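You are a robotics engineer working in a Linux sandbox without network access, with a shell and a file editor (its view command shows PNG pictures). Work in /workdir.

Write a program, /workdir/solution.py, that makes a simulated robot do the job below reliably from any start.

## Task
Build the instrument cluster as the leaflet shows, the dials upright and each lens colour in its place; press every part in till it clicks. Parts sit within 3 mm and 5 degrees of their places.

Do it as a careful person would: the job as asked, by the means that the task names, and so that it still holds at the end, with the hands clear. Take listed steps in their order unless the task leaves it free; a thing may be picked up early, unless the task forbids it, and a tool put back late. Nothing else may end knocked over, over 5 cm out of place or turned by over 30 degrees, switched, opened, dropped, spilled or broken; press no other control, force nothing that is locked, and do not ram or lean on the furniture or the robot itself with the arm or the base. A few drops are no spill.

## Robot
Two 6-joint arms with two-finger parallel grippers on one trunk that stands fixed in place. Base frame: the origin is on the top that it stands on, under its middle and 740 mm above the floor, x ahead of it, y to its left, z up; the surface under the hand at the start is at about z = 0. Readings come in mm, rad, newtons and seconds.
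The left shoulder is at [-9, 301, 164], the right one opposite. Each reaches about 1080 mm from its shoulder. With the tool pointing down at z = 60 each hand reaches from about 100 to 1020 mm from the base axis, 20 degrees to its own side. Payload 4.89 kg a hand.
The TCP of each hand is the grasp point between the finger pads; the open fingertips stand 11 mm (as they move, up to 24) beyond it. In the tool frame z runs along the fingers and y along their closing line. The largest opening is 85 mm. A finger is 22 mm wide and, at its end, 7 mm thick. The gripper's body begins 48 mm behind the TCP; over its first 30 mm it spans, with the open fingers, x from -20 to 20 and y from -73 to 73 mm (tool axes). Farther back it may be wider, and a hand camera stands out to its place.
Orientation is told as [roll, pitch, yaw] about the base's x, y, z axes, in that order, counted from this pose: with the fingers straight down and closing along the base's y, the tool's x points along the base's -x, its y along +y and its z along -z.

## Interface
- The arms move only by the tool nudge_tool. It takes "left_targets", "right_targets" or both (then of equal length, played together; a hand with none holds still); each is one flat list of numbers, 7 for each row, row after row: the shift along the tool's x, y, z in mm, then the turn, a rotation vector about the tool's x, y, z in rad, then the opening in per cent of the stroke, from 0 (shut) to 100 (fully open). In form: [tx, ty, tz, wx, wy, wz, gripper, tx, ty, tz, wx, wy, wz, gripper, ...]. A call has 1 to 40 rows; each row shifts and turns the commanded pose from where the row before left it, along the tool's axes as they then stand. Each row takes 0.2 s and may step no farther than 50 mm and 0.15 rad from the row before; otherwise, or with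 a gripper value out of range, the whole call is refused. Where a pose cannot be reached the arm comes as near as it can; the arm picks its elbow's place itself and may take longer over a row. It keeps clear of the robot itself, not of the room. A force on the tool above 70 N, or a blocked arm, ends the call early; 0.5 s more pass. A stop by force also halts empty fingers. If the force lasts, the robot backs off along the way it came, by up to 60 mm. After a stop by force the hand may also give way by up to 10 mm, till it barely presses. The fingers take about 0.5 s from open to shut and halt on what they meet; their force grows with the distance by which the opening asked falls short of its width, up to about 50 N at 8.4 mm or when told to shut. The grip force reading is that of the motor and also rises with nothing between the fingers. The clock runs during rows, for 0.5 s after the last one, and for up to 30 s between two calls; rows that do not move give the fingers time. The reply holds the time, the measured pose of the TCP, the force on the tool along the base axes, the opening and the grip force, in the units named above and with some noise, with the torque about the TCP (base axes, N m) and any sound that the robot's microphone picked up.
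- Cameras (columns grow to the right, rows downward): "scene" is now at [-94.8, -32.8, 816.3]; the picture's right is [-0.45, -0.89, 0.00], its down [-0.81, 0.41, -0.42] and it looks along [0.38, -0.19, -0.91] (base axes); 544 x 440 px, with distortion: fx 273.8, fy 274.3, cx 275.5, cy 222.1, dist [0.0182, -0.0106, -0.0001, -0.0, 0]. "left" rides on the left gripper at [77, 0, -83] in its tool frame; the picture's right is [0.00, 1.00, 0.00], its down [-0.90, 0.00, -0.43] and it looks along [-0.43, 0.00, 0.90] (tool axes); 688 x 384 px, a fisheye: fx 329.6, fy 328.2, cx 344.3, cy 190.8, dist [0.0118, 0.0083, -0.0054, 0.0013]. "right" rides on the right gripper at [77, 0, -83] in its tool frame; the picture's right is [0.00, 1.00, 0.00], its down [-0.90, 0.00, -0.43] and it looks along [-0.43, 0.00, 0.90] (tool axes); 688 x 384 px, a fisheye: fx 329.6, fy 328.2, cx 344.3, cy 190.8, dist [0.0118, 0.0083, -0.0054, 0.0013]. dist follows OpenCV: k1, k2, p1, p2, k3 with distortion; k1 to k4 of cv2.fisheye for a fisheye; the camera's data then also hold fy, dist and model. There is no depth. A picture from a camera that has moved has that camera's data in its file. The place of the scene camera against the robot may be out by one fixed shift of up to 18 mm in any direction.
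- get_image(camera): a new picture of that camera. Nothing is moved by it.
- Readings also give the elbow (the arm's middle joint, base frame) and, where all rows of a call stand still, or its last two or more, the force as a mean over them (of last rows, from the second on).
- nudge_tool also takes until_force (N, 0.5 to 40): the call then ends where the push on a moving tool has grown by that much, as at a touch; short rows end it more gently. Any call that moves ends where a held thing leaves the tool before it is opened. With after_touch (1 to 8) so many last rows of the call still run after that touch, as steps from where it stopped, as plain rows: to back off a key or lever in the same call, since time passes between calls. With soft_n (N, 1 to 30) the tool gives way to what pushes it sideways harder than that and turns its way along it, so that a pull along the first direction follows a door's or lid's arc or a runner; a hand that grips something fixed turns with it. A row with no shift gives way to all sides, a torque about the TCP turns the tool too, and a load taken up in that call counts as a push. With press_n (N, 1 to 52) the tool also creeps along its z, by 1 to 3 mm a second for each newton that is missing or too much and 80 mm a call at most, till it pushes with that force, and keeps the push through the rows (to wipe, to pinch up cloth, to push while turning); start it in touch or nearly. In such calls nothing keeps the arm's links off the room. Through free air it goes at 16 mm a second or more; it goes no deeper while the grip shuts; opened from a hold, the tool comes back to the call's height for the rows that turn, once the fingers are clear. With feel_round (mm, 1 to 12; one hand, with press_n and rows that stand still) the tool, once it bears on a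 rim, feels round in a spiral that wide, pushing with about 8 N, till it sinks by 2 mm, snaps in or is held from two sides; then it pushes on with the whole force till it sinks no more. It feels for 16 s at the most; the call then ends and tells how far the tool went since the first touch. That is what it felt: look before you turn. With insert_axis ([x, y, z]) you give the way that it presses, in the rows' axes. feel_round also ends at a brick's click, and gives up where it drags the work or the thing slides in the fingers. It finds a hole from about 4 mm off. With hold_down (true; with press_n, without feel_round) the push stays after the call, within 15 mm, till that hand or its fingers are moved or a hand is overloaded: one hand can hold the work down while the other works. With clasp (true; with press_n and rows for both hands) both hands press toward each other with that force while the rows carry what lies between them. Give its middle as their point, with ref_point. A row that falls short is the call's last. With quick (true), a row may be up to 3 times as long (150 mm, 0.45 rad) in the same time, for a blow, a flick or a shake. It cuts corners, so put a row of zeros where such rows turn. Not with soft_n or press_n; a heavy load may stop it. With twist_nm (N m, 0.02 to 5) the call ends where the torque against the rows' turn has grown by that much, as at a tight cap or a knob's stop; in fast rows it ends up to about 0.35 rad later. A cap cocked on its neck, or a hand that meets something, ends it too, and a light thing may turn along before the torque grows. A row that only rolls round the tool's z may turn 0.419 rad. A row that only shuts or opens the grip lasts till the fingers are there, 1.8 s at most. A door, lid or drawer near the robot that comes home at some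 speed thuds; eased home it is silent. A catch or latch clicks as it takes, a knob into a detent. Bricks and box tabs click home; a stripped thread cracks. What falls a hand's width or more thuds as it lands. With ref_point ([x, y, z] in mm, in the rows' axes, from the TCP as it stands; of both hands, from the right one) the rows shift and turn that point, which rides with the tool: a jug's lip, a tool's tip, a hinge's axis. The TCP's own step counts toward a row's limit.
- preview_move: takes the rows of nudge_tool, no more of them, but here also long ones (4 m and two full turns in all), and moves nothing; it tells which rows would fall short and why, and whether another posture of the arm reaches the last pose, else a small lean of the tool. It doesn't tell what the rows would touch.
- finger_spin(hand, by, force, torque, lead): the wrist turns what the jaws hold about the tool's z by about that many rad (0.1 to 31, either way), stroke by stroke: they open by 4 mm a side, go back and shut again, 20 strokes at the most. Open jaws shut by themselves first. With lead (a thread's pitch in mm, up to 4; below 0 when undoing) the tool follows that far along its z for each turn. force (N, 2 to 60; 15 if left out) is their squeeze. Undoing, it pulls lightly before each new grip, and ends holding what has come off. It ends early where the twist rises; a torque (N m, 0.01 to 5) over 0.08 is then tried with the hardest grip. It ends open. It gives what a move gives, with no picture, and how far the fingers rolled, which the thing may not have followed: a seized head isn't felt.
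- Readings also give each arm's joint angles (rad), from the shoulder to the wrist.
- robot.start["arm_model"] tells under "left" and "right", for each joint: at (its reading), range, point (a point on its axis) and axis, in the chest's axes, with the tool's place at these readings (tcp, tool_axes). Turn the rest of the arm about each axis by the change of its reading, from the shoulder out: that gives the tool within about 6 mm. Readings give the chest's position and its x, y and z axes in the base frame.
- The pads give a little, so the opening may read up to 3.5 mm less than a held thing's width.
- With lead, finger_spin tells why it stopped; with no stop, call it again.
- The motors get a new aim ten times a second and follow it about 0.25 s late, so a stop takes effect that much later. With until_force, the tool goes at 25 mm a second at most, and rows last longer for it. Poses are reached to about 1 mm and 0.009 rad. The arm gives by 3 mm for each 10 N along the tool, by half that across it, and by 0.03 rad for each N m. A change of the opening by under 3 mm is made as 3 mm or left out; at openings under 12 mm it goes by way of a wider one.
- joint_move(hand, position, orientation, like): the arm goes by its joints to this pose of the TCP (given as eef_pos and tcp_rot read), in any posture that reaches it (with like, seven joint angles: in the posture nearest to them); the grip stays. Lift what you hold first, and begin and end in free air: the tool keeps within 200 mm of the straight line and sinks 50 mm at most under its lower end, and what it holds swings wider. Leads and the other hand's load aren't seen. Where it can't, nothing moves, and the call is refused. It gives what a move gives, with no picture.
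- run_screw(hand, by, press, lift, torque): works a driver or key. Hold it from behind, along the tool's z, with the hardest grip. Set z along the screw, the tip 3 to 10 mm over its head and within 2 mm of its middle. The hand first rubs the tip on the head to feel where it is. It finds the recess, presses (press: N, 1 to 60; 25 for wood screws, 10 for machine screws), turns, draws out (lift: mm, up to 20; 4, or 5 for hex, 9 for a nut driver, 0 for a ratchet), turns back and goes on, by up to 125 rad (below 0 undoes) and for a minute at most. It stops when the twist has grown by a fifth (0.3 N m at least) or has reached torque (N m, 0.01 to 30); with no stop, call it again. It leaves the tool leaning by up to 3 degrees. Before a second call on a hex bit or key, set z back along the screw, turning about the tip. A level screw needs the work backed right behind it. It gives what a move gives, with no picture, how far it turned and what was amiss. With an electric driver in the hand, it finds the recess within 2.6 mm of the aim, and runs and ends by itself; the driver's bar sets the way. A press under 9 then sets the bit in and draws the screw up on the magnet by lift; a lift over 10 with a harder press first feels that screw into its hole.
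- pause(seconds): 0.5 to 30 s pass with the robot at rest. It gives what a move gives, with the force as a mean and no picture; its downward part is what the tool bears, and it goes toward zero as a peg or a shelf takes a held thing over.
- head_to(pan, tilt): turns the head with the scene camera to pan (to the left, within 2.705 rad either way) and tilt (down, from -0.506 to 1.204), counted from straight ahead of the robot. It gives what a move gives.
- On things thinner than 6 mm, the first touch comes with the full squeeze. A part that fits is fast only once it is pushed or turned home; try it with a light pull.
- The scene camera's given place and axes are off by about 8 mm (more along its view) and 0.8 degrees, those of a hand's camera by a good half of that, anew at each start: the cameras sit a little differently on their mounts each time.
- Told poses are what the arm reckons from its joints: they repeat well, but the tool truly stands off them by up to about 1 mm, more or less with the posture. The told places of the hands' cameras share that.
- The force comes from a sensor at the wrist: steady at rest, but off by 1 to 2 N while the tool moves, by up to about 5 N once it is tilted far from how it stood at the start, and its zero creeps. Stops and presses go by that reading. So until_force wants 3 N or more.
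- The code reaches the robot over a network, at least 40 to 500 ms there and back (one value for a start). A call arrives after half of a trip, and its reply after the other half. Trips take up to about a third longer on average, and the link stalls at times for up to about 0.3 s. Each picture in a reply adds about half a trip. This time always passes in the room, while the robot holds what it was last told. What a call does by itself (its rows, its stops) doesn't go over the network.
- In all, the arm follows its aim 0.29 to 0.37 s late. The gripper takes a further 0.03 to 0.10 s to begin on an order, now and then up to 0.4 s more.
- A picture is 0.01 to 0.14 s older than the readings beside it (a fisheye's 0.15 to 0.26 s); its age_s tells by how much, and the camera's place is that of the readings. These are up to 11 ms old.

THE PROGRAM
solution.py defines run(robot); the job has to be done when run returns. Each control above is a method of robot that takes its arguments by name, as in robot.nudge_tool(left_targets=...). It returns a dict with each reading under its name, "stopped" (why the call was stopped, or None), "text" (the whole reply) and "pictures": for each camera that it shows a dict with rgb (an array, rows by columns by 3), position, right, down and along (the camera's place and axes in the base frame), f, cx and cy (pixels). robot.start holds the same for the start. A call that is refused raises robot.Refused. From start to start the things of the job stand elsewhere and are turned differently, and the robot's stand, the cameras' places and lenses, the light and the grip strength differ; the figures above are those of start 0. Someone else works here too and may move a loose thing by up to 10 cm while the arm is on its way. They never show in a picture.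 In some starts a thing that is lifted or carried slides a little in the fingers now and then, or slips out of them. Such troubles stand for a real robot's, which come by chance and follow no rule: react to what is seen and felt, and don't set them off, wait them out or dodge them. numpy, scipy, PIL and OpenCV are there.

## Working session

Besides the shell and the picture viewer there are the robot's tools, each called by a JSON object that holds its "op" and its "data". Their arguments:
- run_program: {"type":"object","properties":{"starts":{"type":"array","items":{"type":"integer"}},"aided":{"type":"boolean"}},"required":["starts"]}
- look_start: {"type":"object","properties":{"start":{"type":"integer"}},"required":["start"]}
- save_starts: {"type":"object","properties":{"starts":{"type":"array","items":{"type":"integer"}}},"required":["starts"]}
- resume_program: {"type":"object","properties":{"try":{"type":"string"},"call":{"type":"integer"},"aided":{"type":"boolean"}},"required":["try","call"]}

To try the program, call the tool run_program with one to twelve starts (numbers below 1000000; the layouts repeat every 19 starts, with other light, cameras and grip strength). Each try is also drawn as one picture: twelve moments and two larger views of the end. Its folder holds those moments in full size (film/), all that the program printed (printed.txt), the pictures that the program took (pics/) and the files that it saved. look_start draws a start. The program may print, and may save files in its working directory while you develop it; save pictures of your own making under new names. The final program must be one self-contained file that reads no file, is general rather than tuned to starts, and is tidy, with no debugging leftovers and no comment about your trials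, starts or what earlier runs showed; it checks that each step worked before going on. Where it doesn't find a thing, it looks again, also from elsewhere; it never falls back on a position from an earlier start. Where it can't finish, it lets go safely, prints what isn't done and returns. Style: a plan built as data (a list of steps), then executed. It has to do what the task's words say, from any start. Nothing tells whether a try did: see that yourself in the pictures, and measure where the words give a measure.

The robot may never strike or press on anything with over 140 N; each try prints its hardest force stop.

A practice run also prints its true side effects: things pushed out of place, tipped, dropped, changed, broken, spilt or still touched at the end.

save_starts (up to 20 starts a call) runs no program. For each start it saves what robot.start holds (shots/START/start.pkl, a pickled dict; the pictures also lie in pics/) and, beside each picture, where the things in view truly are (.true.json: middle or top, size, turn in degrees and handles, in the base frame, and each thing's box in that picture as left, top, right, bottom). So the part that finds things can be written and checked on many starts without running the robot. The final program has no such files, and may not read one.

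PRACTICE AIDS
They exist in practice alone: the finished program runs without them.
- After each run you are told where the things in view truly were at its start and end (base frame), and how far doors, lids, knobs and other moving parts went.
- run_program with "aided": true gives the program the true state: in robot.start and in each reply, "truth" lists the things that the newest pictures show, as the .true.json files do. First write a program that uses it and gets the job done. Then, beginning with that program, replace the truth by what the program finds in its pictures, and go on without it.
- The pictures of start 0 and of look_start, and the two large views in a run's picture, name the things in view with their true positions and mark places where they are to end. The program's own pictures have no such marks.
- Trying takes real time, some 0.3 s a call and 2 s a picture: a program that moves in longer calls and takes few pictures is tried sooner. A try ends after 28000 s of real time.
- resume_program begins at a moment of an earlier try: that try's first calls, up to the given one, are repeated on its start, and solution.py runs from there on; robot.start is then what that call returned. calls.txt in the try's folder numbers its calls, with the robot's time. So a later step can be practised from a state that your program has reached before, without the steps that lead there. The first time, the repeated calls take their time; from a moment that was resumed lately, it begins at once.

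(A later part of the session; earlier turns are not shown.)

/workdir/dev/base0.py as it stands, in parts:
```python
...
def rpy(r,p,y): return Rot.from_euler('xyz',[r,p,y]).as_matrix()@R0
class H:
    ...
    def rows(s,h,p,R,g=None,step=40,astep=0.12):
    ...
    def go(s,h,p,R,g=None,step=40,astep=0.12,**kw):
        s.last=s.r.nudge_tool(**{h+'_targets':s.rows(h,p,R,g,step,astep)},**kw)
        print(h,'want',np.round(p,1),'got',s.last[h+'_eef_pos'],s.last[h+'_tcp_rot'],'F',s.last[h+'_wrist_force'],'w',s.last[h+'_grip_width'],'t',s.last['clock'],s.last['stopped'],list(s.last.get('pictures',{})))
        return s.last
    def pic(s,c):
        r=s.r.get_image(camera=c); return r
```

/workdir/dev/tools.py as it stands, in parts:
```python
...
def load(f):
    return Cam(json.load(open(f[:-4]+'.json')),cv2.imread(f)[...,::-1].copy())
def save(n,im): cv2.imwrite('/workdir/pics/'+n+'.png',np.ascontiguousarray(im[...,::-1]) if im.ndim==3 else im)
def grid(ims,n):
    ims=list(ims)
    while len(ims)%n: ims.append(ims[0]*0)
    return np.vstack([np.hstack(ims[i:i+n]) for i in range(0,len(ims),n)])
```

```bash
cd /workdir; cat runs/005*/printed.txt | grep -v '^left_\|^chest\|^head' | cut -c1-220
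```

```text
left want [400 250 330] got [399.7, 249.9, 330.4] [-0.003, 0.0, 0.002] F [0.8, -1.0, -0.4] w 85.1 t 2.6 None []
right want [ 400 -300  330] got [399.7, -300.9, 329.7] [-0.003, -0.002, 0.0] F [0.2, -0.3, 0.7] w 85.1 t 5.2 None []
right want [330 -80 100] got [329.5, -78.9, 100.5] [0.0, 0.0, 0.0] F [0.6, 0.2, 0.2] w 85.1 t 7.9 None []
right want [370 -80 100] got [370.0, -80.0, 100.0] [0.004, 0.004, 0.0] F [0.1, -0.1, 0.2] w 85.1 t 9.1 None []
[  0   0   0   0   0   0 100] 1 {} -> [370.1, -80.0, 99.9] [0.004, 0.002, 0.0] [-0.1, -0.4, 0.2] 85.1 0.1 10.1 None
[  0   0   0   0   0   0 100] 1 {} -> [370.1, -80.0, 99.9] [0.004, 0.002, 0.0] [-0.1, -0.4, 0.1] 85.1 0.1 11.1 None
[  0.3   0.    0.    0.    0.    0.  100. ] 1 {} -> [370.1, -80.0, 99.9] [0.004, 0.002, 0.0] [-0.5, -0.2, 0.4] 85.1 0.0 12.1 None
[  0.3   0.    0.    0.    0.    0.  100. ] 1 {} -> [370.1, -80.0, 99.9] [0.004, 0.002, 0.0] [0.0, -0.2, 0.7] 85.1 0.0 13.1 None
[  0.3   0.    0.    0.    0.    0.  100. ] 1 {} -> [369.0, -79.2, 99.9] [0.004, 0.002, 0.0] [-0.2, 0.0, 0.2] 85.1 0.0 14.1 None
[  0.3   0.    0.    0.    0.    0.  100. ] 1 {} -> [369.0, -79.2, 99.9] [0.004, 0.002, 0.0] [-0.2, 0.2, 0.2] 85.1 0.0 15.1 None
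[ -0.3   0.    0.    0.    0.    0.  100. ] 1 {} -> [369.0, -79.2, 99.9] [0.004, 0.002, 0.0] [-0.4, 0.2, 0.4] 85.1 0.1 16.1 None
[ -0.3   0.    0.    0.    0.    0.  100. ] 1 {} -> [369.0, -79.2, 99.9] [0.004, 0.002, 0.0] [-0.1, 0.4, 0.1] 85.1 0.1 17.1 None
[ -0.3   0.    0.    0.    0.    0.  100. ] 1 {} -> [370.1, -80.0, 99.8] [0.004, 0.002, 0.0] [-0.3, -0.1, 0.2] 85.1 0.1 18.1 None
[  0   1   0   0   0   0 100] 1 {} -> [369.5, -78.4, 99.9] [0.004, 0.002, 0.0] [0.3, 0.0, 0.7] 85.1 0.1 19.2 None
[  0   1   0   0   0   0 100] 1 {} -> [369.5, -78.4, 100.0] [0.004, 0.002, 0.0] [0.6, 0.4, 1.2] 85.1 0.1 20.2 None
[  0   1   0   0   0   0 100] 1 {} -> [369.1, -77.0, 100.0] [0.004, 0.002, 0.0] [0.8, -0.7, 0.8] 85.1 0.0 21.2 None
[0.e+00 0.e+00 0.e+00 0.e+00 0.e+00 4.e-03 1.e+02] 1 {} -> [369.1, -77.0, 100.1] [0.004, 0.002, 0.0] [0.8, -0.7, 1.3] 85.1 0.1 22.2 None
[0.e+00 0.e+00 0.e+00 0.e+00 0.e+00 4.e-03 1.e+02] 1 {} -> [369.1, -77.0, 100.0] [0.003, 0.002, -0.009] [0.6, 0.1, 1.0] 85.1 0.0 23.2 None
[0.e+00 0.e+00 0.e+00 0.e+00 0.e+00 4.e-03 1.e+02] 1 {} -> [369.1, -77.0, 100.0] [0.003, 0.002, -0.009] [0.7, -0.1, 1.1] 85.1 0.1 24.3 None
right want [370 -80 100] got [369.9, -79.5, 100.0] [0.003, 0.002, -0.011] F [0.3, -0.5, 0.8] w 85.1 t 25.3 None []
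right want [370 -80 100] got [370.4, -79.9, 99.9] [-0.007, 0.002, 0.005] F [-0.7, -0.3, 1.0] w 85.1 t 26.3 None []
right want [370 -80 100] got [370.4, -79.9, 99.9] [0.0, -0.004, 0.005] F [-0.4, -0.3, 0.1] w 85.1 t 27.3 None []
right want [370 -80  32] got [369.1, -80.5, 32.8] [0.0, -0.004, -0.003] F [0.6, 0.1, 0.3] w 85.1 t 28.4 None []
[  0   0   0   0   0   0 100] 2 {} -> [369.0, -80.6, 32.8] [0.001, -0.004, -0.003] [0.2, 0.1, 0.6] 85.1 0.0 29.7 None
[  0   0   3   0   0   0 100] 9 {'until_force': 4} -> [369.6, -80.1, 11.0] [0.0, -0.004, -0.003] [0.9, 0.4, 2.0] 85.1 0.5 32.4 stopped in row 9 (right hand): the force on the tool changed by as much as was asked; the com
[  0   0   0   0   0   0 100] 2 {} -> [369.6, -80.1, 11.1] [0.0, -0.004, -0.003] [0.7, 0.4, 1.0] 85.1 0.1 33.6 None
right want [370 -80  32] got [370.0, -80.3, 31.1] [0.004, 0.003, -0.003] F [0.5, -0.5, 0.0] w 59.2 t 34.6 None []
[ 0  0  0  0  0  0 70] 2 {} -> [370.1, -80.3, 31.5] [0.004, 0.003, -0.003] [0.4, -0.7, -0.1] 59.2 0.1 35.9 None
[ 0  0  3  0  0  0 70] 9 {'until_force': 4} -> [369.9, -80.3, 19.3] [0.002, 0.003, -0.003] [0.4, -0.5, 1.6] 59.2 0.1 38.0 stopped in row 6 (right hand): the force on the tool changed by as much as was asked; the commande
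[ 0  0  0  0  0  0 70] 2 {} -> [369.9, -80.3, 19.4] [0.004, 0.003, -0.003] [0.8, -0.5, 0.6] 59.2 0.4 39.2 None
right want [370 -80  32] got [370.5, -79.9, 32.0] [0.002, 0.003, 0.005] F [0.3, 0.3, 0.1] w 42.4 t 40.9 None []
[ 0  0  0  0  0  0 50] 2 {} -> [370.5, -79.8, 32.0] [0.002, 0.003, 0.005] [0.2, 0.5, 0.2] 42.4 0.1 42.1 None
[ 0  0  3  0  0  0 50] 9 {'until_force': 4} -> [370.5, -79.8, 22.3] [0.0, 0.003, 0.005] [0.2, 0.0, 1.8] 42.4 0.1 44.0 stopped in row 5 (right hand): the force on the tool changed by as much as was asked; the commanded po
[ 0  0  0  0  0  0 50] 2 {} -> [370.5, -79.8, 22.3] [0.002, 0.003, 0.005] [0.5, -0.5, 1.2] 42.4 0.0 45.2 None
right want [370 -80  32] got [370.3, -79.9, 31.9] [-0.003, -0.003, -0.003] F [-0.4, 0.0, 0.4] w 25.3 t 47.0 None []
[ 0  0  0  0  0  0 30] 2 {} -> [370.3, -79.9, 31.9] [-0.003, -0.003, -0.003] [-0.3, -0.1, 0.5] 25.3 0.0 48.2 None
[ 0  0  3  0  0  0 30] 9 {'until_force': 4} -> [370.4, -79.9, 23.9] [-0.003, -0.003, -0.003] [0.1, -0.3, 1.0] 25.3 0.1 50.0 stopped in row 5 (right hand): the force on the tool changed by as much as was asked; the comman
[ 0  0  0  0  0  0 30] 2 {} -> [370.4, -79.9, 23.9] [-0.003, -0.003, -0.003] [-0.1, -0.4, 0.8] 25.3 0.1 51.2 None
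right want [370 -80  32] got [369.0, -80.4, 31.9] [0.001, 0.0, 0.004] F [-0.1, 0.1, -0.3] w 12.5 t 52.9 None []
[ 0  0  0  0  0  0 15] 2 {} -> [369.0, -80.4, 31.9] [0.001, 0.0, 0.004] [0.2, -0.2, 0.0] 12.5 0.1 54.1 None
[ 0  0  3  0  0  0 15] 9 {'until_force': 4} -> [368.6, -80.4, 24.1] [0.0, 0.0, 0.004] [0.1, 0.9, 1.1] 12.5 0.0 55.9 stopped in row 5 (right hand): the force on the tool changed by as much as was asked; the commanded pose
[ 0  0  0  0  0  0 15] 2 {} -> [368.6, -80.4, 24.1] [0.0, 0.0, 0.004] [0.1, 0.8, 0.9] 12.5 0.0 57.2 None
right want [370 -80  32] got [370.9, -79.3, 31.8] [0.0, 0.0, -0.005] F [0.7, 1.0, 0.1] w 0.0 t 58.2 None []
[0 0 0 0 0 0 0] 2 {} -> [370.9, -79.4, 32.0] [0.0, 0.0, -0.005] [0.5, 0.8, 0.2] 0.0 38.6 59.4 None
[0 0 3 0 0 0 0] 9 {'until_force': 4} -> [370.7, -79.5, 24.1] [0.0, 0.0, -0.005] [0.8, 1.0, 1.8] 0.0 38.8 61.2 stopped in row 5 (right hand): the force on the tool changed by as much as was asked; the commanded pose now l
clock: 61.2
right_eef_pos: [370.7, -79.5, 24.1]
right_tcp_rot: [0.0, 0.0, -0.005]
right_wrist_force: [0.8, 1.0, 1.8]
right_ft_torque: [-0.11, 0.07, 0.03]
right_grip_width: 0.0
right_finger_force: 38.8
right_joint angles: [0.536, 0.243, 0.0, 2.243, 2.485, 1.571, 0.541]
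right_elbow: [143.9, -362.1, 576.9]
right joints allow a turn about the tool's z of: [2.443, -3.491]
stopped in row 5 (right hand): the force on the tool changed by as much as was asked; the commanded pose now lies on the row's line, as far along as the tool got
[0 0 0 0 0 0 0] 2 {} -> [370.7, -79.5, 24.1] [0.0, 0.0, -0.005] [0.4, 0.9, 1.2] 0.0 38.3 62.4 None
[0 0 0 0 0 0 0] 8 {'press_n': 30} -> [370.7, -79.4, 24.0] [0.0, 0.0, -0.005] [-6.5, -3.7, 28.9] 0.0 38.5 64.8 None
clock: 64.8
right_eef_pos: [370.7, -79.4, 24.0]
right_tcp_rot: [0.0, 0.0, -0.005]
right_wrist_force: [-6.5, -3.7, 28.9]
right_mean force: [-5.84, -3.16, 25.89]
right_ft_torque: [-0.2, 0.15, 0.01]
right_grip_width: 0.0
right_finger_force: 38.5
right_joint angles: [0.536, 0.243, 0.0, 2.243, 2.485, 1.571, 0.543]
right_elbow: [143.9, -362.1, 576.9]
right joints allow a turn about the tool's z of: [2.443, -3.491]
[0 0 0 0 0 0 0] 2 {} -> [370.7, -79.4, 24.0] [0.0, 0.0, -0.005] [-6.6, -3.4, 29.1] 0.0 38.7 66.2 None
[  0   0 -10   0   0   0   0] 2 {} -> [370.4, -79.6, 33.5] [0.0, 0.002, -0.005] [0.3, 0.5, 0.0] 0.0 39.1 67.4 None
right want [ 370 -300  120] got [370.9, -299.4, 119.7] [0.005, 0.0, 0.004] F [-0.4, 0.5, -0.1] w 33.9 t 69.4 None []
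right want [ 370 -420   60] got [370.0, -421.1, 60.9] [-0.004, 0.0, 0.003] F [0.1, 0.5, 0.0] w 33.9 t 71.0 None []
20 0 0 right hand would fall short: row 7, 8, 9 (row 7: the arm would meet the robot's body; short by 6.0 mm and 0.0 rad; no clear posture
20 0 1.57 right hand would fall short: row 7, 8, 9 (row 7: the arm would meet the robot's body; short by 6.0 mm and 0.0 rad; no clear posture
20 0 3.0 right hand would fall short: row 1, 2, 3 (row 1: joint 6 at its end (1 is at the shoulder); short by 5.0 mm and 0.367 rad; no clear
20 0 -1.57 right hand would fall short: row 7, 8, 9 (row 7: the arm would meet the robot's body; short by 6.0 mm and 0.0 rad; no clear posture
20 0.25 0 right hand would fall short: row 14, 15, (row 14: the arm would meet the robot's body; short by 4.0 mm and 0.0 rad; no clear postur
20 0.25 1.57 right hand would fall short: row 14, 15, (row 14: the arm would meet the robot's body; short by 4.0 mm and 0.0 rad; no clear postur
20 0.25 3.0 right hand would fall short: row 1, 2, 3 (row 1: joint 6 at its end (1 is at the shoulder); short by 5.0 mm and 0.314 rad; no clear
20 0.25 -1.57 right hand would fall short: row 14, 15, (row 14: the arm would meet the robot's body; short by 4.0 mm and 0.0 rad; no clear postur
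20 0.5 0 right hand would fall short: row 20, 21, (row 20: the arm would meet the robot's body; short by 5.0 mm and 0.0 rad; no clear postur
20 0.5 1.57 right hand would fall short: row 19, 20, (row 19: the arm would meet the robot's body; short by 5.0 mm and 0.0 rad; no clear postur
20 0.5 3.0 right hand would fall short: row 1, 2, 3 (row 1: joint 6 at its end (1 is at the shoulder); short by 4.0 mm and 0.244 rad; no clear
20 0.5 -1.57 right hand would fall short: row 19, 20, (row 19: the arm would meet the robot's body; short by 5.0 mm and 0.0 rad; no clear postur
50 0 0 right hand would fall short: row 10, 11, (row 10: the arm would meet the robot's body; short by 10.0 mm and 0.0 rad; no clear postu
50 0 1.57 right hand would fall short: row 10, 11, (row 10: the arm would meet the robot's body; short by 10.0 mm and 0.0 rad; no clear postu
50 0 3.0 right hand would fall short: row 1, 2, 3 (row 1: joint 6 at its end (1 is at the shoulder); short by 2.0 mm and 0.367 rad; no clear
50 0 -1.57 right hand would fall short: row 10, 11, (row 10: the arm would meet the robot's body; short by 10.0 mm and 0.0 rad; no clear postu
50 0.25 0 right hand would fall short: row 17, 18, (row 17: the arm would meet the robot's body; short by 12.0 mm and 0.0 rad; no clear postu
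50 0.25 1.57 right hand would fall short: row 17, 18, (row 17: the arm would meet the robot's body; short by 5.0 mm and 0.0 rad; no clear postur
50 0.25 3.0 right hand would fall short: row 1, 2, 3 (row 1: joint 6 at its end (1 is at the shoulder); short by 2.0 mm and 0.314 rad; no clear
50 0.25 -1.57 right hand would fall short: row 17, 18, (row 17: the arm would meet the robot's body; short by 9.0 mm and 0.0 rad; no clear postur
50 0.5 0 right hand would fall short: row 20, 21, (row 20: the arm would meet the robot's body; short by 9.0 mm and 0.0 rad; no clear postur
50 0.5 1.57 right hand would fall short: row 19, 20, (row 19: the arm would meet the robot's body; short by 8.0 mm and 0.0 rad; no clear postur
50 0.5 3.0 right hand would fall short: row 1, 2, 3 (row 1: joint 6 at its end (1 is at the shoulder); short by 2.0 mm and 0.244 rad; no clear
50 0.5 -1.57 right hand would fall short: row 19, 20, (row 19: the arm would meet the robot's body; short by 8.0 mm and 0.0 rad; no clear postur
```

```bash
cd /workdir
cd dev; cat > m4.py <<'EOF'
import pickle,cv2,numpy as np
from tools import save,grid
out=[]
for s in range(19):
    d=pickle.load(open(f'/workdir/shots/{s}/start.pkl','rb'))['pictures']['scene']
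    R=np.array([d['right'],d['down'],d['along']]).T
    xs=620-np.arange(230)*3.; ys=200-np.arange(310)*3.
    X,Y=np.meshgrid(xs,ys,indexing='ij'); q=(np.stack([X,Y,X*0+15],-1)-d['position'])@R
    m=q[...,:2]/q[...,2:]; r2=(m**2).sum(-1,keepdims=True); m=m*(1+d['dist'][0]*r2+d['dist'][1]*r2**2)
    im=cv2.remap(d['rgb'],(m[...,0]*d['f']+d['cx']).astype('f4'),(m[...,1]*d['fy']+d['cy']).astype('f4'),cv2.INTER_LINEAR)
    for r in (250,): cv2.circle(im,(int((200+420)/3),int((620-60)/3)),int(r/3),(255,0,255),1)
    for x in range(0,600,100):
        for y in range(-700,200,100): cv2.circle(im,(int((200-y)/3),int((620-x)/3)),1,(0,255,255),-1)
    cv2.putText(im,str(s),(3,15),0,0.6,(255,0,0),2); out.append(im)
save('a',grid(out,5))
EOF
python3 m4.py; cd ..; cat dev/base0.py - > solution.py <<'EOF'
import re
def run(robot):
    h=H(robot)
    h.go('left',[400,250,330],rpy(0,0,0))
    h.go('right',[400,-300,330],rpy(0,0,0))
    h.go('right',[400,-420,120],rpy(0,0,0),g=40)
    def scan(hand,az,tilt,yaw,g,z,r0=240):
        Z=Rot.from_euler('z',az).as_matrix()
        R=Z@Rot.from_euler('y',tilt).as_matrix()@rpy(0,0,yaw)
        h.g[hand]=g
        a=h.rows(hand,np.array([60,-420,z])+Z@[r0,0,0],R,step=1000,astep=10)
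        d=R.T@Z@np.array([-5.,0,0])
        r=robot.preview_move(**{hand+'_targets':a+[float(x) for x in list(d)+[0,0,0,g]]*36})
        m=re.search(r'\(row (\d+): ([^;]*);',r['text'])
        return '%d%s'%(r0-5*(int(m[1])-2),m[2][-5:]) if m else 'ok'
    for z in (20,50):
      for tilt in (0.15,0.3,0.45,0.6,0.8,1.0):
        print('right z',z,'tilt',tilt,[scan('right',0,tilt,yaw,g,z,260) for yaw,g in ((0,40),(0,100),(2.7,40),(1.57,40))])
    h.go('right',[400,-420,330],rpy(0,0,0),g=40)
    h.go('right',[300,-720,380],rpy(0,0,-1),g=40)
    h.go('right',[0,-800,380],rpy(0,0,-1.7),g=40)
    h.go('right',[-260,-640,380],rpy(0,0,-2.5),g=40)
    r=h.go('right',[-340,-400,380],rpy(0,0,-3.1),g=40)
    print(r['right_joint angles'])
    h.go('left',[330,-100,250],rpy(0,0,-1.2),g=40)
    h.go('left',[250,-200,150],rpy(0,0,-1.57),g=40)
    for az in (-0.4,0.4,1.0,1.57,1.9):
      for tilt in (0,0.25,0.5):
        print('left az',az,'tilt',tilt,[scan('left',az,tilt,yaw,40,20,200) for yaw in ((0,-1.57,-3.1) if az<1.2 else (-1.57,-3.14))])
    h.pic('scene')
EOF
```

```text
(no output)
```

View /workdir/pics/a.png

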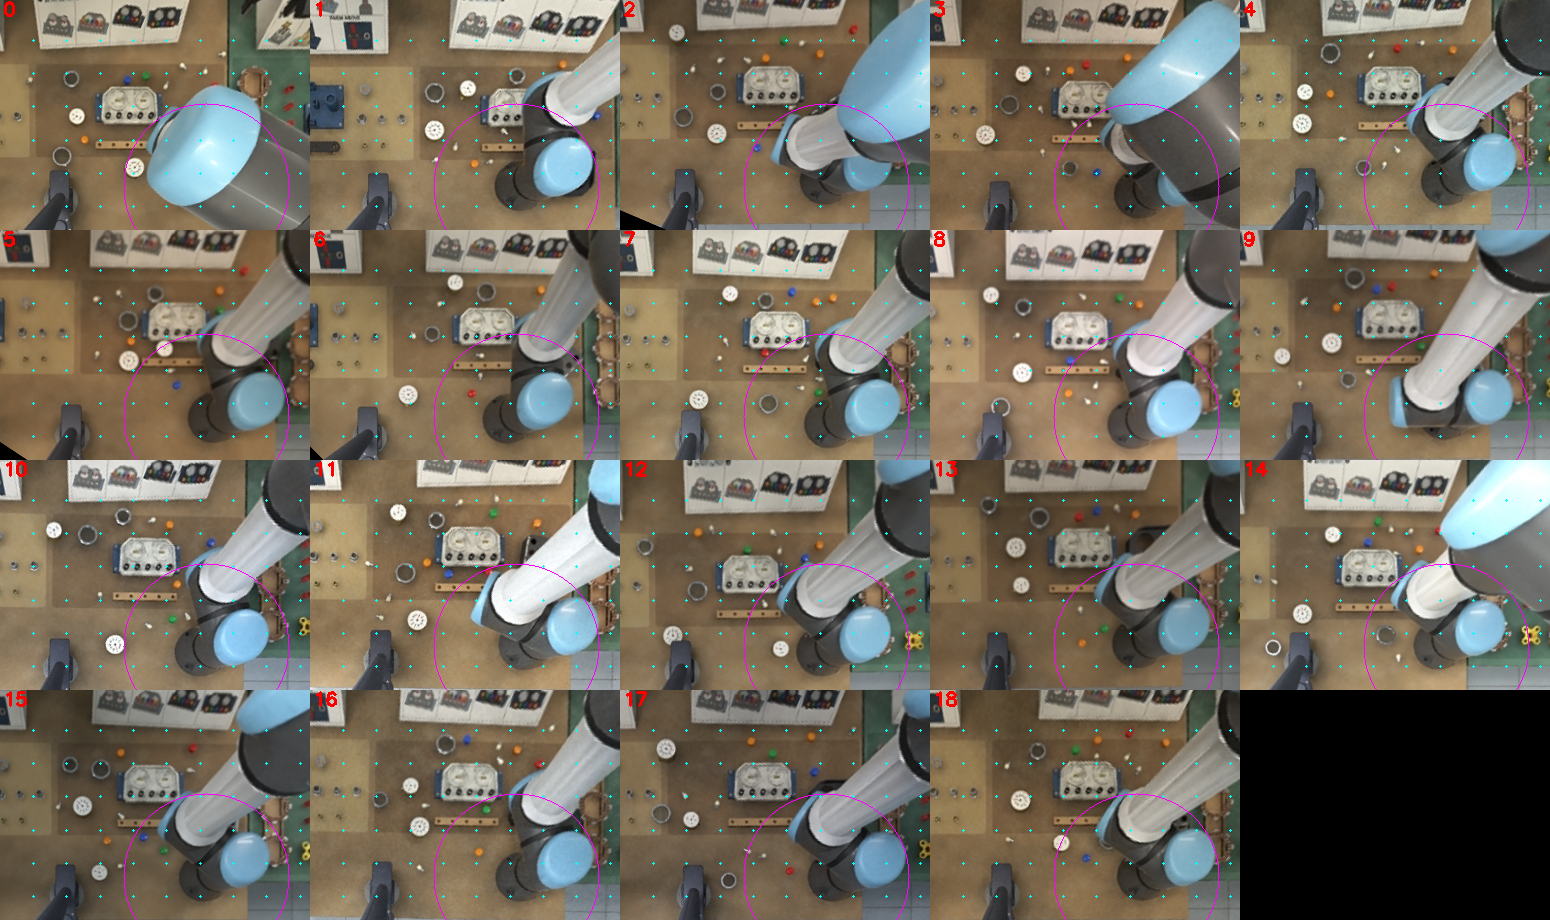

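{"op": "run_program", "data": {"starts": [12], "aided": true}}

```text
start 12: the program ran to its end; ended at 34 s after 98 calls; force stops 0; side effects: none; picture: runs/006_start12/film.png
truly, at the start (base frame, mm): warning bulb middle [418.0, -280.0, 6.0], turned 51.0 degrees; warning bulb middle [367.0, -298.0, 6.0], turned 165.0 degrees; warning bulb middle [310.0, -22.0, 6.0], turned -65.0 degrees; warning bulb middle [206.0, -249.0, 6.0], turned -153.0 degrees; warning bulb middle [429.0, -94.0, 6.0], turned 19.0 degrees; speedometer middle [106.0, 25.0, 13.0], turned 146.0 degrees; fuel gauge middle [67.0, -290.0, 13.0], turned -77.0 degrees; cluster cover middle [223.0, -416.0, 20.0], turned -92.0 degrees; large bezel middle [243.0, -47.0, 7.0], turned -73.0 degrees; small bezel middle [376.0, 107.0, 7.0], turned 109.0 degrees; orange lens middle [418.0, -51.0, 8.0], turned -120.0 degrees; green lens middle [365.0, -198.0, 8.0], turned -30.0 degrees; blue lens middle [341.0, -372.0, 8.0], turned -98.0 degrees; red lens middle [235.0, -303.0, 8.0], turned -91.0 degrees; orange lens middle [379.0, -415.0, 8.0], turned -42.0 degrees; leaflet middle [580.0, -223.0, 133.0], turned -89.0 degrees
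truly, at the end (base frame, mm): warning bulb middle [418.0, -280.0, 6.0], turned 51.0 degrees; warning bulb middle [367.0, -298.0, 6.0], turned 165.0 degrees; warning bulb middle [310.0, -22.0, 6.0], turned -65.0 degrees; warning bulb middle [206.0, -249.0, 6.0], turned -153.0 degrees; warning bulb middle [429.0, -94.0, 6.0], turned 19.0 degrees; speedometer middle [106.0, 25.0, 13.0], turned 146.0 degrees; fuel gauge middle [67.0, -290.0, 13.0], turned -77.0 degrees; cluster cover middle [223.0, -416.0, 20.0], turned -92.0 degrees; large bezel middle [243.0, -47.0, 7.0], turned -73.0 degrees; small bezel middle [376.0, 107.0, 7.0], turned 109.0 degrees; orange lens middle [418.0, -51.0, 8.0], turned -120.0 degrees; green lens middle [365.0, -198.0, 8.0], turned -30.0 degrees; blue lens middle [341.0, -372.0, 8.0], turned -98.0 degrees; red lens middle [235.0, -303.0, 8.0], turned -91.0 degrees; orange lens middle [379.0, -415.0, 8.0], turned -42.0 degrees; leaflet middle [580.0, -223.0, 133.0], turned -89.0 degrees
ight z 20 tilt 0.15 ['210 body', '210 body', '265lder)', '210 body']
right z 20 tilt 0.3 ['170 body', '170 body', '260lder)', '170 body']
right z 20 tilt 0.45 ['130 body', '130 body', '225lder)', '135 body']
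right z 20 tilt 0.6 ['110 body', '110 body', '170lder)', '130 body']
right z 20 tilt 0.8 ['105 body', '105 body', '115 body', '135 body']
right z 20 tilt 1.0 ['105 body', '105 body', '120 body', '135 body']
right z 50 tilt 0.15 ['175 body', '175 body', '265lder)', '175 body']
right z 50 tilt 0.3 ['155 body', '155 body', '260lder)', '145 body']
right z 50 tilt 0.45 ['135 body', '135 body', '225lder)', '135 body']
right z 50 tilt 0.6 ['125 body', '125 body', '170lder)', '135 body']
right z 50 tilt 0.8 ['125 body', '125 body', '135 body', '135 body']
right z 50 tilt 1.0 ['125 body', '125 body', '130 body', '135 body']
right want [ 400 -420  330] got [401.2, -420.5, 329.5] [0.002, -0.002, 0.0] F [0.8, 0.8, 0.8] w 34.4 t 15.3 None []
right want [ 300 -720  380] got [299.9, -720.2, 381.8] [0.0, 0.004, -1.0] F [1.0, 1.1, 0.1] w 34.4 t 17.9 None []
right want [   0 -800  380] got [0.2, -798.7, 381.2] [-0.003, -0.003, -1.698] F [0.5, 0.3, 0.8] w 34.4 t 20.5 None []
right want [-260 -640  380] got [-259.8, -639.6, 380.4] [0.003, 0.002, -2.503] F [0.4, 0.4, -0.3] w 34.4 t 22.9 None []
right want [-340 -400  380] got [-267.9, -615.8, 380.0] [0.002, -0.003, -2.569] F [0.6, 0.3, 0.3] w 34.4 t 24.0 None []
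[-2.964, -0.314, 0.0, 1.747, 1.435, 1.567, -0.396]
left want [ 330 -100  250] got [329.2, -99.6, 248.2] [0.0, 0.003, -1.197] F [0.9, -0.1, -0.3] w 34.4 t 27.0 None []
left want [ 250 -200  150] got [249.9, -200.1, 150.3] [0.003, 0.0, -1.574] F [0.5, 0.3, 0.1] w 34.4 t 28.8 None []
left az -0.4 tilt 0 ['205 body', '205 body', '205 body']
left az -0.4 tilt 0.25 ['205lder)', '205lder)', '205lder)']
left az -0.4 tilt 0.5 ['205lder)', '205lder)', '205lder)']
left az 0.4 tilt 0 ['175r arm', '155 body', '135r arm']
left az 0.4 tilt 0.25 ['145r arm', '135 body', '105r arm']
left az 0.4 tilt 0.5 ['115r arm', '125 body', '100 body']
left az 1.0 tilt 0 ['170r arm', '165 body', '130r arm']
left az 1.0 tilt 0.25 ['145r arm', '145 body', '110 body']
left az 1.0 tilt 0.5 ['115r arm', '135 body', '105 body']
left az 1.57 tilt 0 ['160 body', '130r arm']
left az 1.57 tilt 0.25 ['140 body', '105r arm']
left az 1.57 tilt 0.5 ['205 body', '205 body']
left az 1.9 tilt 0 ['165 body', '130r arm']
left az 1.9 tilt 0.25 ['205 body', '205 body']
left az 1.9 tilt 0.5 ['205 body', '205 body']
```

```bash
cd /workdir; cat runs/006*/printed.txt | grep 'right z' | cut -c1-220
```

```text
right z 20 tilt 0.15 ['210 body', '210 body', '265lder)', '210 body']
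right z 20 tilt 0.3 ['170 body', '170 body', '260lder)', '170 body']
right z 20 tilt 0.45 ['130 body', '130 body', '225lder)', '135 body']
right z 20 tilt 0.6 ['110 body', '110 body', '170lder)', '130 body']
right z 20 tilt 0.8 ['105 body', '105 body', '115 body', '135 body']
right z 20 tilt 1.0 ['105 body', '105 body', '120 body', '135 body']
right z 50 tilt 0.15 ['175 body', '175 body', '265lder)', '175 body']
right z 50 tilt 0.3 ['155 body', '155 body', '260lder)', '145 body']
right z 50 tilt 0.45 ['135 body', '135 body', '225lder)', '135 body']
right z 50 tilt 0.6 ['125 body', '125 body', '170lder)', '135 body']
right z 50 tilt 0.8 ['125 body', '125 body', '135 body', '135 body']
right z 50 tilt 1.0 ['125 body', '125 body', '130 body', '135 body']
```

```bash
cd /workdir
cat > dev/base1.py <<'EOF'
import numpy as np, cv2, json, os, pickle
from scipy.spatial.transform import Rotation as Rot
DOWN=np.diag([-1.,1,-1])
def rz(a): return Rot.from_euler('z',a).as_matrix()
def ry(a): return Rot.from_euler('y',a).as_matrix()
def ori(yaw,lean=0): return rz(yaw)@ry(lean)@DOWN
def tip(w): return float(np.interp(w,[0,12,25,42,59,72,85],[24.1,24.1,23.9,22.3,19.3,15.7,11]))
class Arm:
    def __init__(s,robot,name):
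        s.r=robot; s.n=name; s.g=100; s.read(robot.start); s.ap,s.aR=s.p.copy(),s.R.copy(); s.truth={}
    def read(s,r):
        s.last=r; s.p=np.array(r[s.n+'_eef_pos']); s.R=Rot.from_euler('xyz',r[s.n+'_tcp_rot']).as_matrix()@DOWN
        s.F=np.array(r[s.n+'_wrist_force']); s.w=r[s.n+'_grip_width']
    def rows(s,p,R,step,astep):
        rv=Rot.from_matrix(s.aR.T@R).as_rotvec()
        n=int(max(1,np.ceil(np.linalg.norm(p-s.ap)/step),np.ceil(np.linalg.norm(rv)/astep)))
        return [list((s.aR@Rot.from_rotvec(rv*i/n).as_matrix()).T@(p-s.ap)/n)+list(rv/n)+[s.g] for i in range(n)]
    def go(s,p=None,R=None,mm=None,step=45,astep=0.14,still=0,tag='',**kw):
        p=s.ap if p is None else np.array(p,float); R=s.aR if R is None else R
        if mm is not None: s.g=min(100,mm/0.85)
        rows=s.rows(p,R,step,astep)+[[0]*6+[s.g]]*still
        r=s.r.nudge_tool(**{s.n+'_targets':[float(x) for q in rows for x in q]},**kw); s.read(r)
        s.ap,s.aR=p,R
        if r['stopped'] or 'press_n' in kw or np.linalg.norm(s.p-p)>2.5+0.3*np.linalg.norm(s.F):
            z=s.R[:,2]; s.ap=s.p-0.15*s.F-0.15*z*(z@s.F)
        extra=[l for l in r['text'].split('\n') if not l.startswith(('left','right','chest','head','clock')) or 'hand' in l]
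        if tag or extra: print(tag,s.n[0],'want',np.round(p,1),'got',s.p,r[s.n+'_tcp_rot'],'F',s.F,'w',s.w,'gf',r[s.n+'_finger_force'],'t',r['clock'],[e[:170] for e in extra])
        return r
    def by(s,d,**k): return s.go(s.ap+np.array(d,float),**k)
    def fine(s,p,R=None,tol=0.4,n=6):
        p=np.array(p,float); s.go(p,R,still=1)
        for i in range(n):
            e=p-s.p
            if np.linalg.norm(e[:2])<tol: break
            s.go(s.ap+e*0.7,still=1)
        print('fine',i,(p-s.p).round(2))
    def pic(s,cam=None):
        r=s.r.get_image(camera=cam or s.n); s.truth=r.get('truth'); return r['pictures'][cam or s.n]
    def show(s,name):
        t=s.truth['things'] if isinstance(s.truth,dict) else s.truth
        print('   truth',[(x['centre'],x['yaw'],x['tilt']) for x in t if name in x['name']])
    def look(s,target,dist,yaw,lean):
        R=ori(yaw,lean); cam=np.array(target)-R@np.array([-0.43,0,0.903])*dist
        s.go(cam-R@np.array([77,0,-83.]),R,still=2); return s.pic()
EOF
cat dev/base1.py - > solution.py <<'EOF'
def run(robot):
    L=Arm(robot,'left'); A=Arm(robot,'right')
    L.go([400,250,330])
    A.go([400,-300,330]); A.go([330,-250,200])
    T=[288,-206,15]
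    for yaw,pitch,d in ((0,0.44,170),(0,0,180),(0,-0.3,190),(0.8,0.2,190),(1.57,0.2,200),(1.57,-0.3,200),(2.6,0.2,200),(1.2,0.5,300),(0,0.44,330),(-0.8,0.2,190),(-1.57,0.2,200),(-1.57,-0.3,220)):
        pic=A.look(T,d,yaw,pitch)
        print((A.R.T@(pic['position']-A.p)).round(1),(A.R.T@pic['along']).round(4),(A.R.T@pic['right']).round(4))
    A.go([330,-250,200],ori(0))
    T=[223,-416,25]
    for yaw,pitch,d in ((0,0.44,210),(0,0.8,200),(0,1.2,200),(0,0.6,260)):
        A.look(T,d,yaw,pitch)
    A.go([330,-250,200],ori(0))
    for ax in range(3):
        o=[]
        for i in range(16):
            d=np.zeros(3); d[ax]=0.25 if i<10 else -0.25
            A.by(d); o.append((A.p-[330,-250,200]).round(1).tolist())
        print(ax,o)
EOF
```

```text
(no output)
```

{"op": "run_program", "data": {"starts": [31], "aided": true}}

```text
start 31: the program ran to its end; ended at 92 s after 85 calls; force stops 0; side effects: none; picture: runs/007_start31/film.png
truly, at the start (base frame, mm): warning bulb middle [419.0, -279.0, 6.0], turned 51.0 degrees; warning bulb middle [367.0, -298.0, 6.0], turned 165.0 degrees; warning bulb middle [310.0, -22.0, 6.0], turned -65.0 degrees; warning bulb middle [206.0, -249.0, 6.0], turned -153.0 degrees; warning bulb middle [429.0, -94.0, 6.0], turned 19.0 degrees; speedometer middle [106.0, 25.0, 13.0], turned 146.0 degrees; fuel gauge middle [67.0, -290.0, 13.0], turned -77.0 degrees; cluster cover middle [223.0, -415.0, 20.0], turned -92.0 degrees; large bezel middle [243.0, -47.0, 7.0], turned -73.0 degrees; small bezel middle [376.0, 108.0, 7.0], turned 109.0 degrees; orange lens middle [418.0, -51.0, 8.0], turned -120.0 degrees; green lens middle [365.0, -198.0, 8.0], turned -30.0 degrees; blue lens middle [341.0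, -372.0, 8.0], turned -98.0 degrees; red lens middle [235.0, -303.0, 8.0], turned -91.0 degrees; orange lens middle [379.0, -415.0, 8.0], turned -42.0 degrees; pressure plate middle [376.0, -807.0, 10.0], turned -90.0 degrees
truly, at the end (base frame, mm): warning bulb middle [419.0, -279.0, 6.0], turned 51.0 degrees; warning bulb middle [367.0, -298.0, 6.0], turned 165.0 degrees; warning bulb middle [310.0, -22.0, 6.0], turned -65.0 degrees; warning bulb middle [206.0, -249.0, 6.0], turned -153.0 degrees; warning bulb middle [429.0, -94.0, 6.0], turned 19.0 degrees; speedometer middle [106.0, 25.0, 13.0], turned 146.0 degrees; fuel gauge middle [67.0, -290.0, 13.0], turned -77.0 degrees; cluster cover middle [223.0, -415.0, 20.0], turned -92.0 degrees; large bezel middle [243.0, -47.0, 7.0], turned -73.0 degrees; small bezel middle [376.0, 108.0, 7.0], turned 109.0 degrees; orange lens middle [418.0, -51.0, 8.0], turned -120.0 degrees; green lens middle [365.0, -198.0, 8.0], turned -30.0 degrees; blue lens middle [341.0, -372.0, 8.0], turned -98.0 degrees; red lens middle [235.0, -303.0, 8.0], turned -91.0 degrees; orange lens middle [379.0, -415.0, 8.0], turned -42.0 degrees; leaflet middle [592.0, -223.0, 133.0], turned -87.0 degrees
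2] w 85.1 gf 0.0 t 82.5 ['hardest press of base, trunk or arm so far: 61 N', 'stops so far: 1']
 r want [ 328.4 -247.9  201.8] got [ 328.8 -248.7  201.6] [-0.004, -0.019, 0.0] F [ 0.   0.9 -1.7] w 85.1 gf 0.1 t 83.4 ['hardest press of base, trunk or arm so far: 61 N', 'stops so far: 1']
 r want [ 328.4 -247.9  202.1] got [ 328.8 -248.7  201.5] [-0.004, -0.019, 0.0] F [-0.1  0.4 -1.9] w 85.1 gf 0.0 t 84.3 ['hardest press of base, trunk or arm so far: 61 N', 'stops so far: 1']
 r want [ 328.4 -247.9  202.3] got [ 328.7 -248.7  201.5] [-0.004, -0.019, 0.0] F [-0.1  0.6 -1.5] w 85.1 gf 0.1 t 85.2 ['hardest press of base, trunk or arm so far: 61 N', 'stops so far: 1']
 r want [ 328.4 -247.9  202.6] got [ 328.7 -248.7  201.5] [-0.004, -0.019, 0.0] F [-0.2  0.8 -1.5] w 85.1 gf 0.0 t 86.0 ['hardest press of base, trunk or arm so far: 61 N', 'stops so far: 1']
 r want [ 328.4 -247.9  202.8] got [ 328.8 -248.7  201.5] [-0.004, -0.019, 0.0] F [-0.2  1.1 -1.5] w 85.1 gf 0.1 t 86.9 ['hardest press of base, trunk or arm so far: 61 N', 'stops so far: 1']
 r want [ 328.4 -247.9  202.6] got [ 328.7 -248.7  201.5] [-0.004, -0.019, 0.0] F [-0.1  0.6 -1.9] w 85.1 gf 0.1 t 87.8 ['hardest press of base, trunk or arm so far: 61 N', 'stops so far: 1']
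 r want [ 328.4 -247.9  202.3] got [ 328.7 -248.7  201.5] [-0.004, -0.019, 0.0] F [-0.1  0.9 -1.8] w 85.1 gf 0.1 t 88.7 ['hardest press of base, trunk or arm so far: 61 N', 'stops so far: 1']
 r want [ 328.4 -247.9  202.1] got [ 328.8 -248.7  201.5] [-0.004, -0.019, 0.0] F [ 0.1  0.9 -1.6] w 85.1 gf 0.1 t 89.6 ['hardest press of base, trunk or arm so far: 61 N', 'stops so far: 1']
 r want [ 328.4 -247.9  201.8] got [ 328.8 -248.7  201.5] [-0.004, -0.019, 0.0] F [-0.1  0.7 -1.6] w 85.1 gf 0.1 t 90.5 ['hardest press of base, trunk or arm so far: 61 N', 'stops so far: 1']
 r want [ 328.4 -247.9  201.6] got [ 328.8 -248.7  201.5] [-0.004, -0.019, 0.0] F [ 0.2  0.8 -2. ] w 85.1 gf 0.0 t 91.4 ['hardest press of base, trunk or arm so far: 61 N', 'stops so far: 1']
 r want [ 328.4 -247.9  201.3] got [ 328.8 -248.6  200.5] [-0.004, -0.019, 0.0] F [ 0.2  0.6 -1.7] w 85.1 gf 0.0 t 92.3 ['hardest press of base, trunk or arm so far: 61 N', 'stops so far: 1']
2 [[-1.2, 1.2, -0.2], [-1.0, 1.4, 0.9], [-0.9, 1.4, 0.7], [-1.0, 1.4, 0.7], [-0.9, 1.4, 0.7], [-1.2, 1.3, 1.6], [-1.2, 1.3, 1.5], [-1.3, 1.3, 1.5], [-1.3, 1.3, 1.5], [-1.2, 1.3, 1.5], [-1.3, 1.3, 1.5], [-1.3, 1.3, 1.5], [-1.2, 1.3, 1.5], [-1.2, 1.3, 1.5], [-1.2, 1.3, 1.5], [-1.2, 1.4, 0.5]]
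```

```bash
cd /workdir/runs/007*; grep -v "^ r want.*F \[[^]]*\] w.*\['hardest" printed.txt | cut -c1-420; python3 -c "
import cv2,glob,numpy as np
f=sorted(glob.glob('pics/*right.png'))[1:];print(len(f))
ims=[cv2.imread(x)[::-1,::-1] for x in f][-4:]
cv2.imwrite('/workdir/pics/a.png',np.vstack([np.hstack(ims[i:i+2]) for i in range(0,4,2)]))"
```

```text
[ 77.5  -1.1 -81.8] [-4.305e-01 -4.000e-04  9.026e-01] [-1.4e-03  1.0e+00 -2.0e-04]
[ 78.1  -1.2 -82.4] [-4.30e-01 -5.00e-04  9.03e-01] [-7.e-04  1.e+00  2.e-04]
[ 78.3  -1.1 -82.8] [-0.4288 -0.0015  0.9033] [-0.001   1.      0.0012]
[ 78.5   0.3 -82.2] [-4.296e-01 -2.000e-04  9.031e-01] [-6.e-04  1.e+00 -1.e-04]
[ 78.    1.6 -82.3] [-4.300e-01  1.000e-04  9.028e-01] [-1.6e-03  1.0e+00 -9.0e-04]
[ 78.1   1.3 -82.9] [-0.4299  0.0013  0.903 ] [-5.0e-04  1.0e+00 -1.6e-03]
[ 76.1   1.6 -82.5] [-4.311e-01  5.000e-04  9.023e-01] [-0.0012  0.9999 -0.0013]
[ 77.9   0.7 -82. ] [-0.4303  0.0014  0.9028] [-0.0011  1.0001 -0.002 ]
[ 77.7  -1.2 -82. ] [-4.295e-01 -9.000e-04  9.031e-01] [-7.e-04  1.e+00  6.e-04]
[ 76.7  -1.9 -82.4] [-0.4292 -0.001   0.9031] [-1.5e-03  1.0e+00  3.0e-04]
[ 75.8  -1.5 -82.5] [-0.431  -0.0023  0.9024] [-5.0e-04  1.0e+00  2.3e-03]
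[ 76.   -1.7 -82.1] [-4.309e-01 -8.000e-04  9.024e-01] [-4.e-04  1.e+00  7.e-04]
 r want [ 310.7 -416.    68.8] got [ 302.  -417.5   77.3] [-0.014, 1.18, -0.014] F [ 2.  -0.1 -0.1] w 85.1 gf 0.1 t 45.4 ['the right wrist leant on something, up to 62 N', 'hardest press of base, trunk or arm so far: 61 N', 'stops so far: 1', 'stopped in row 5 (right hand): the arm was blocked (hand on something outside); the commanded pose is now the measured one']
0 [[-1.6, 0.3, 0.0], [-1.6, 0.3, 0.0], [-1.6, 0.3, 0.0], [-1.6, 0.3, 0.0], [-0.8, 0.2, 0.1], [-0.8, 0.2, 0.1], [-0.8, 0.2, 0.1], [-0.4, 1.1, 0.2], [-0.4, 1.2, 0.1], [0.5, 0.7, 0.0], [0.4, 0.7, -0.1], [-0.3, 1.3, -0.1], [-0.3, 1.3, 0.0], [-0.3, 1.3, 0.0], [-0.3, 1.3, 0.0], [-0.3, 1.3, 0.0]]
1 [[-0.3, 1.3, 0.0], [-0.3, 1.3, 0.0], [-1.4, 1.4, -0.2], [-1.2, 1.3, -0.2], [-1.2, 1.3, -0.2], [-1.2, 1.3, -0.2], [-0.8, 2.3, -0.1], [-0.9, 2.3, -0.1], [-0.9, 2.3, -0.1], [-0.9, 2.3, -0.1], [-0.9, 2.3, -0.1], [-0.9, 2.3, -0.1], [-0.9, 2.3, -0.1], [-0.9, 2.3, -0.1], [-1.2, 1.2, -0.2], [-1.2, 1.2, -0.2]]
2 [[-1.2, 1.2, -0.2], [-1.0, 1.4, 0.9], [-0.9, 1.4, 0.7], [-1.0, 1.4, 0.7], [-0.9, 1.4, 0.7], [-1.2, 1.3, 1.6], [-1.2, 1.3, 1.5], [-1.3, 1.3, 1.5], [-1.3, 1.3, 1.5], [-1.2, 1.3, 1.5], [-1.3, 1.3, 1.5], [-1.3, 1.3, 1.5], [-1.2, 1.3, 1.5], [-1.2, 1.3, 1.5], [-1.2, 1.3, 1.5], [-1.2, 1.4, 0.5]]
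16
```

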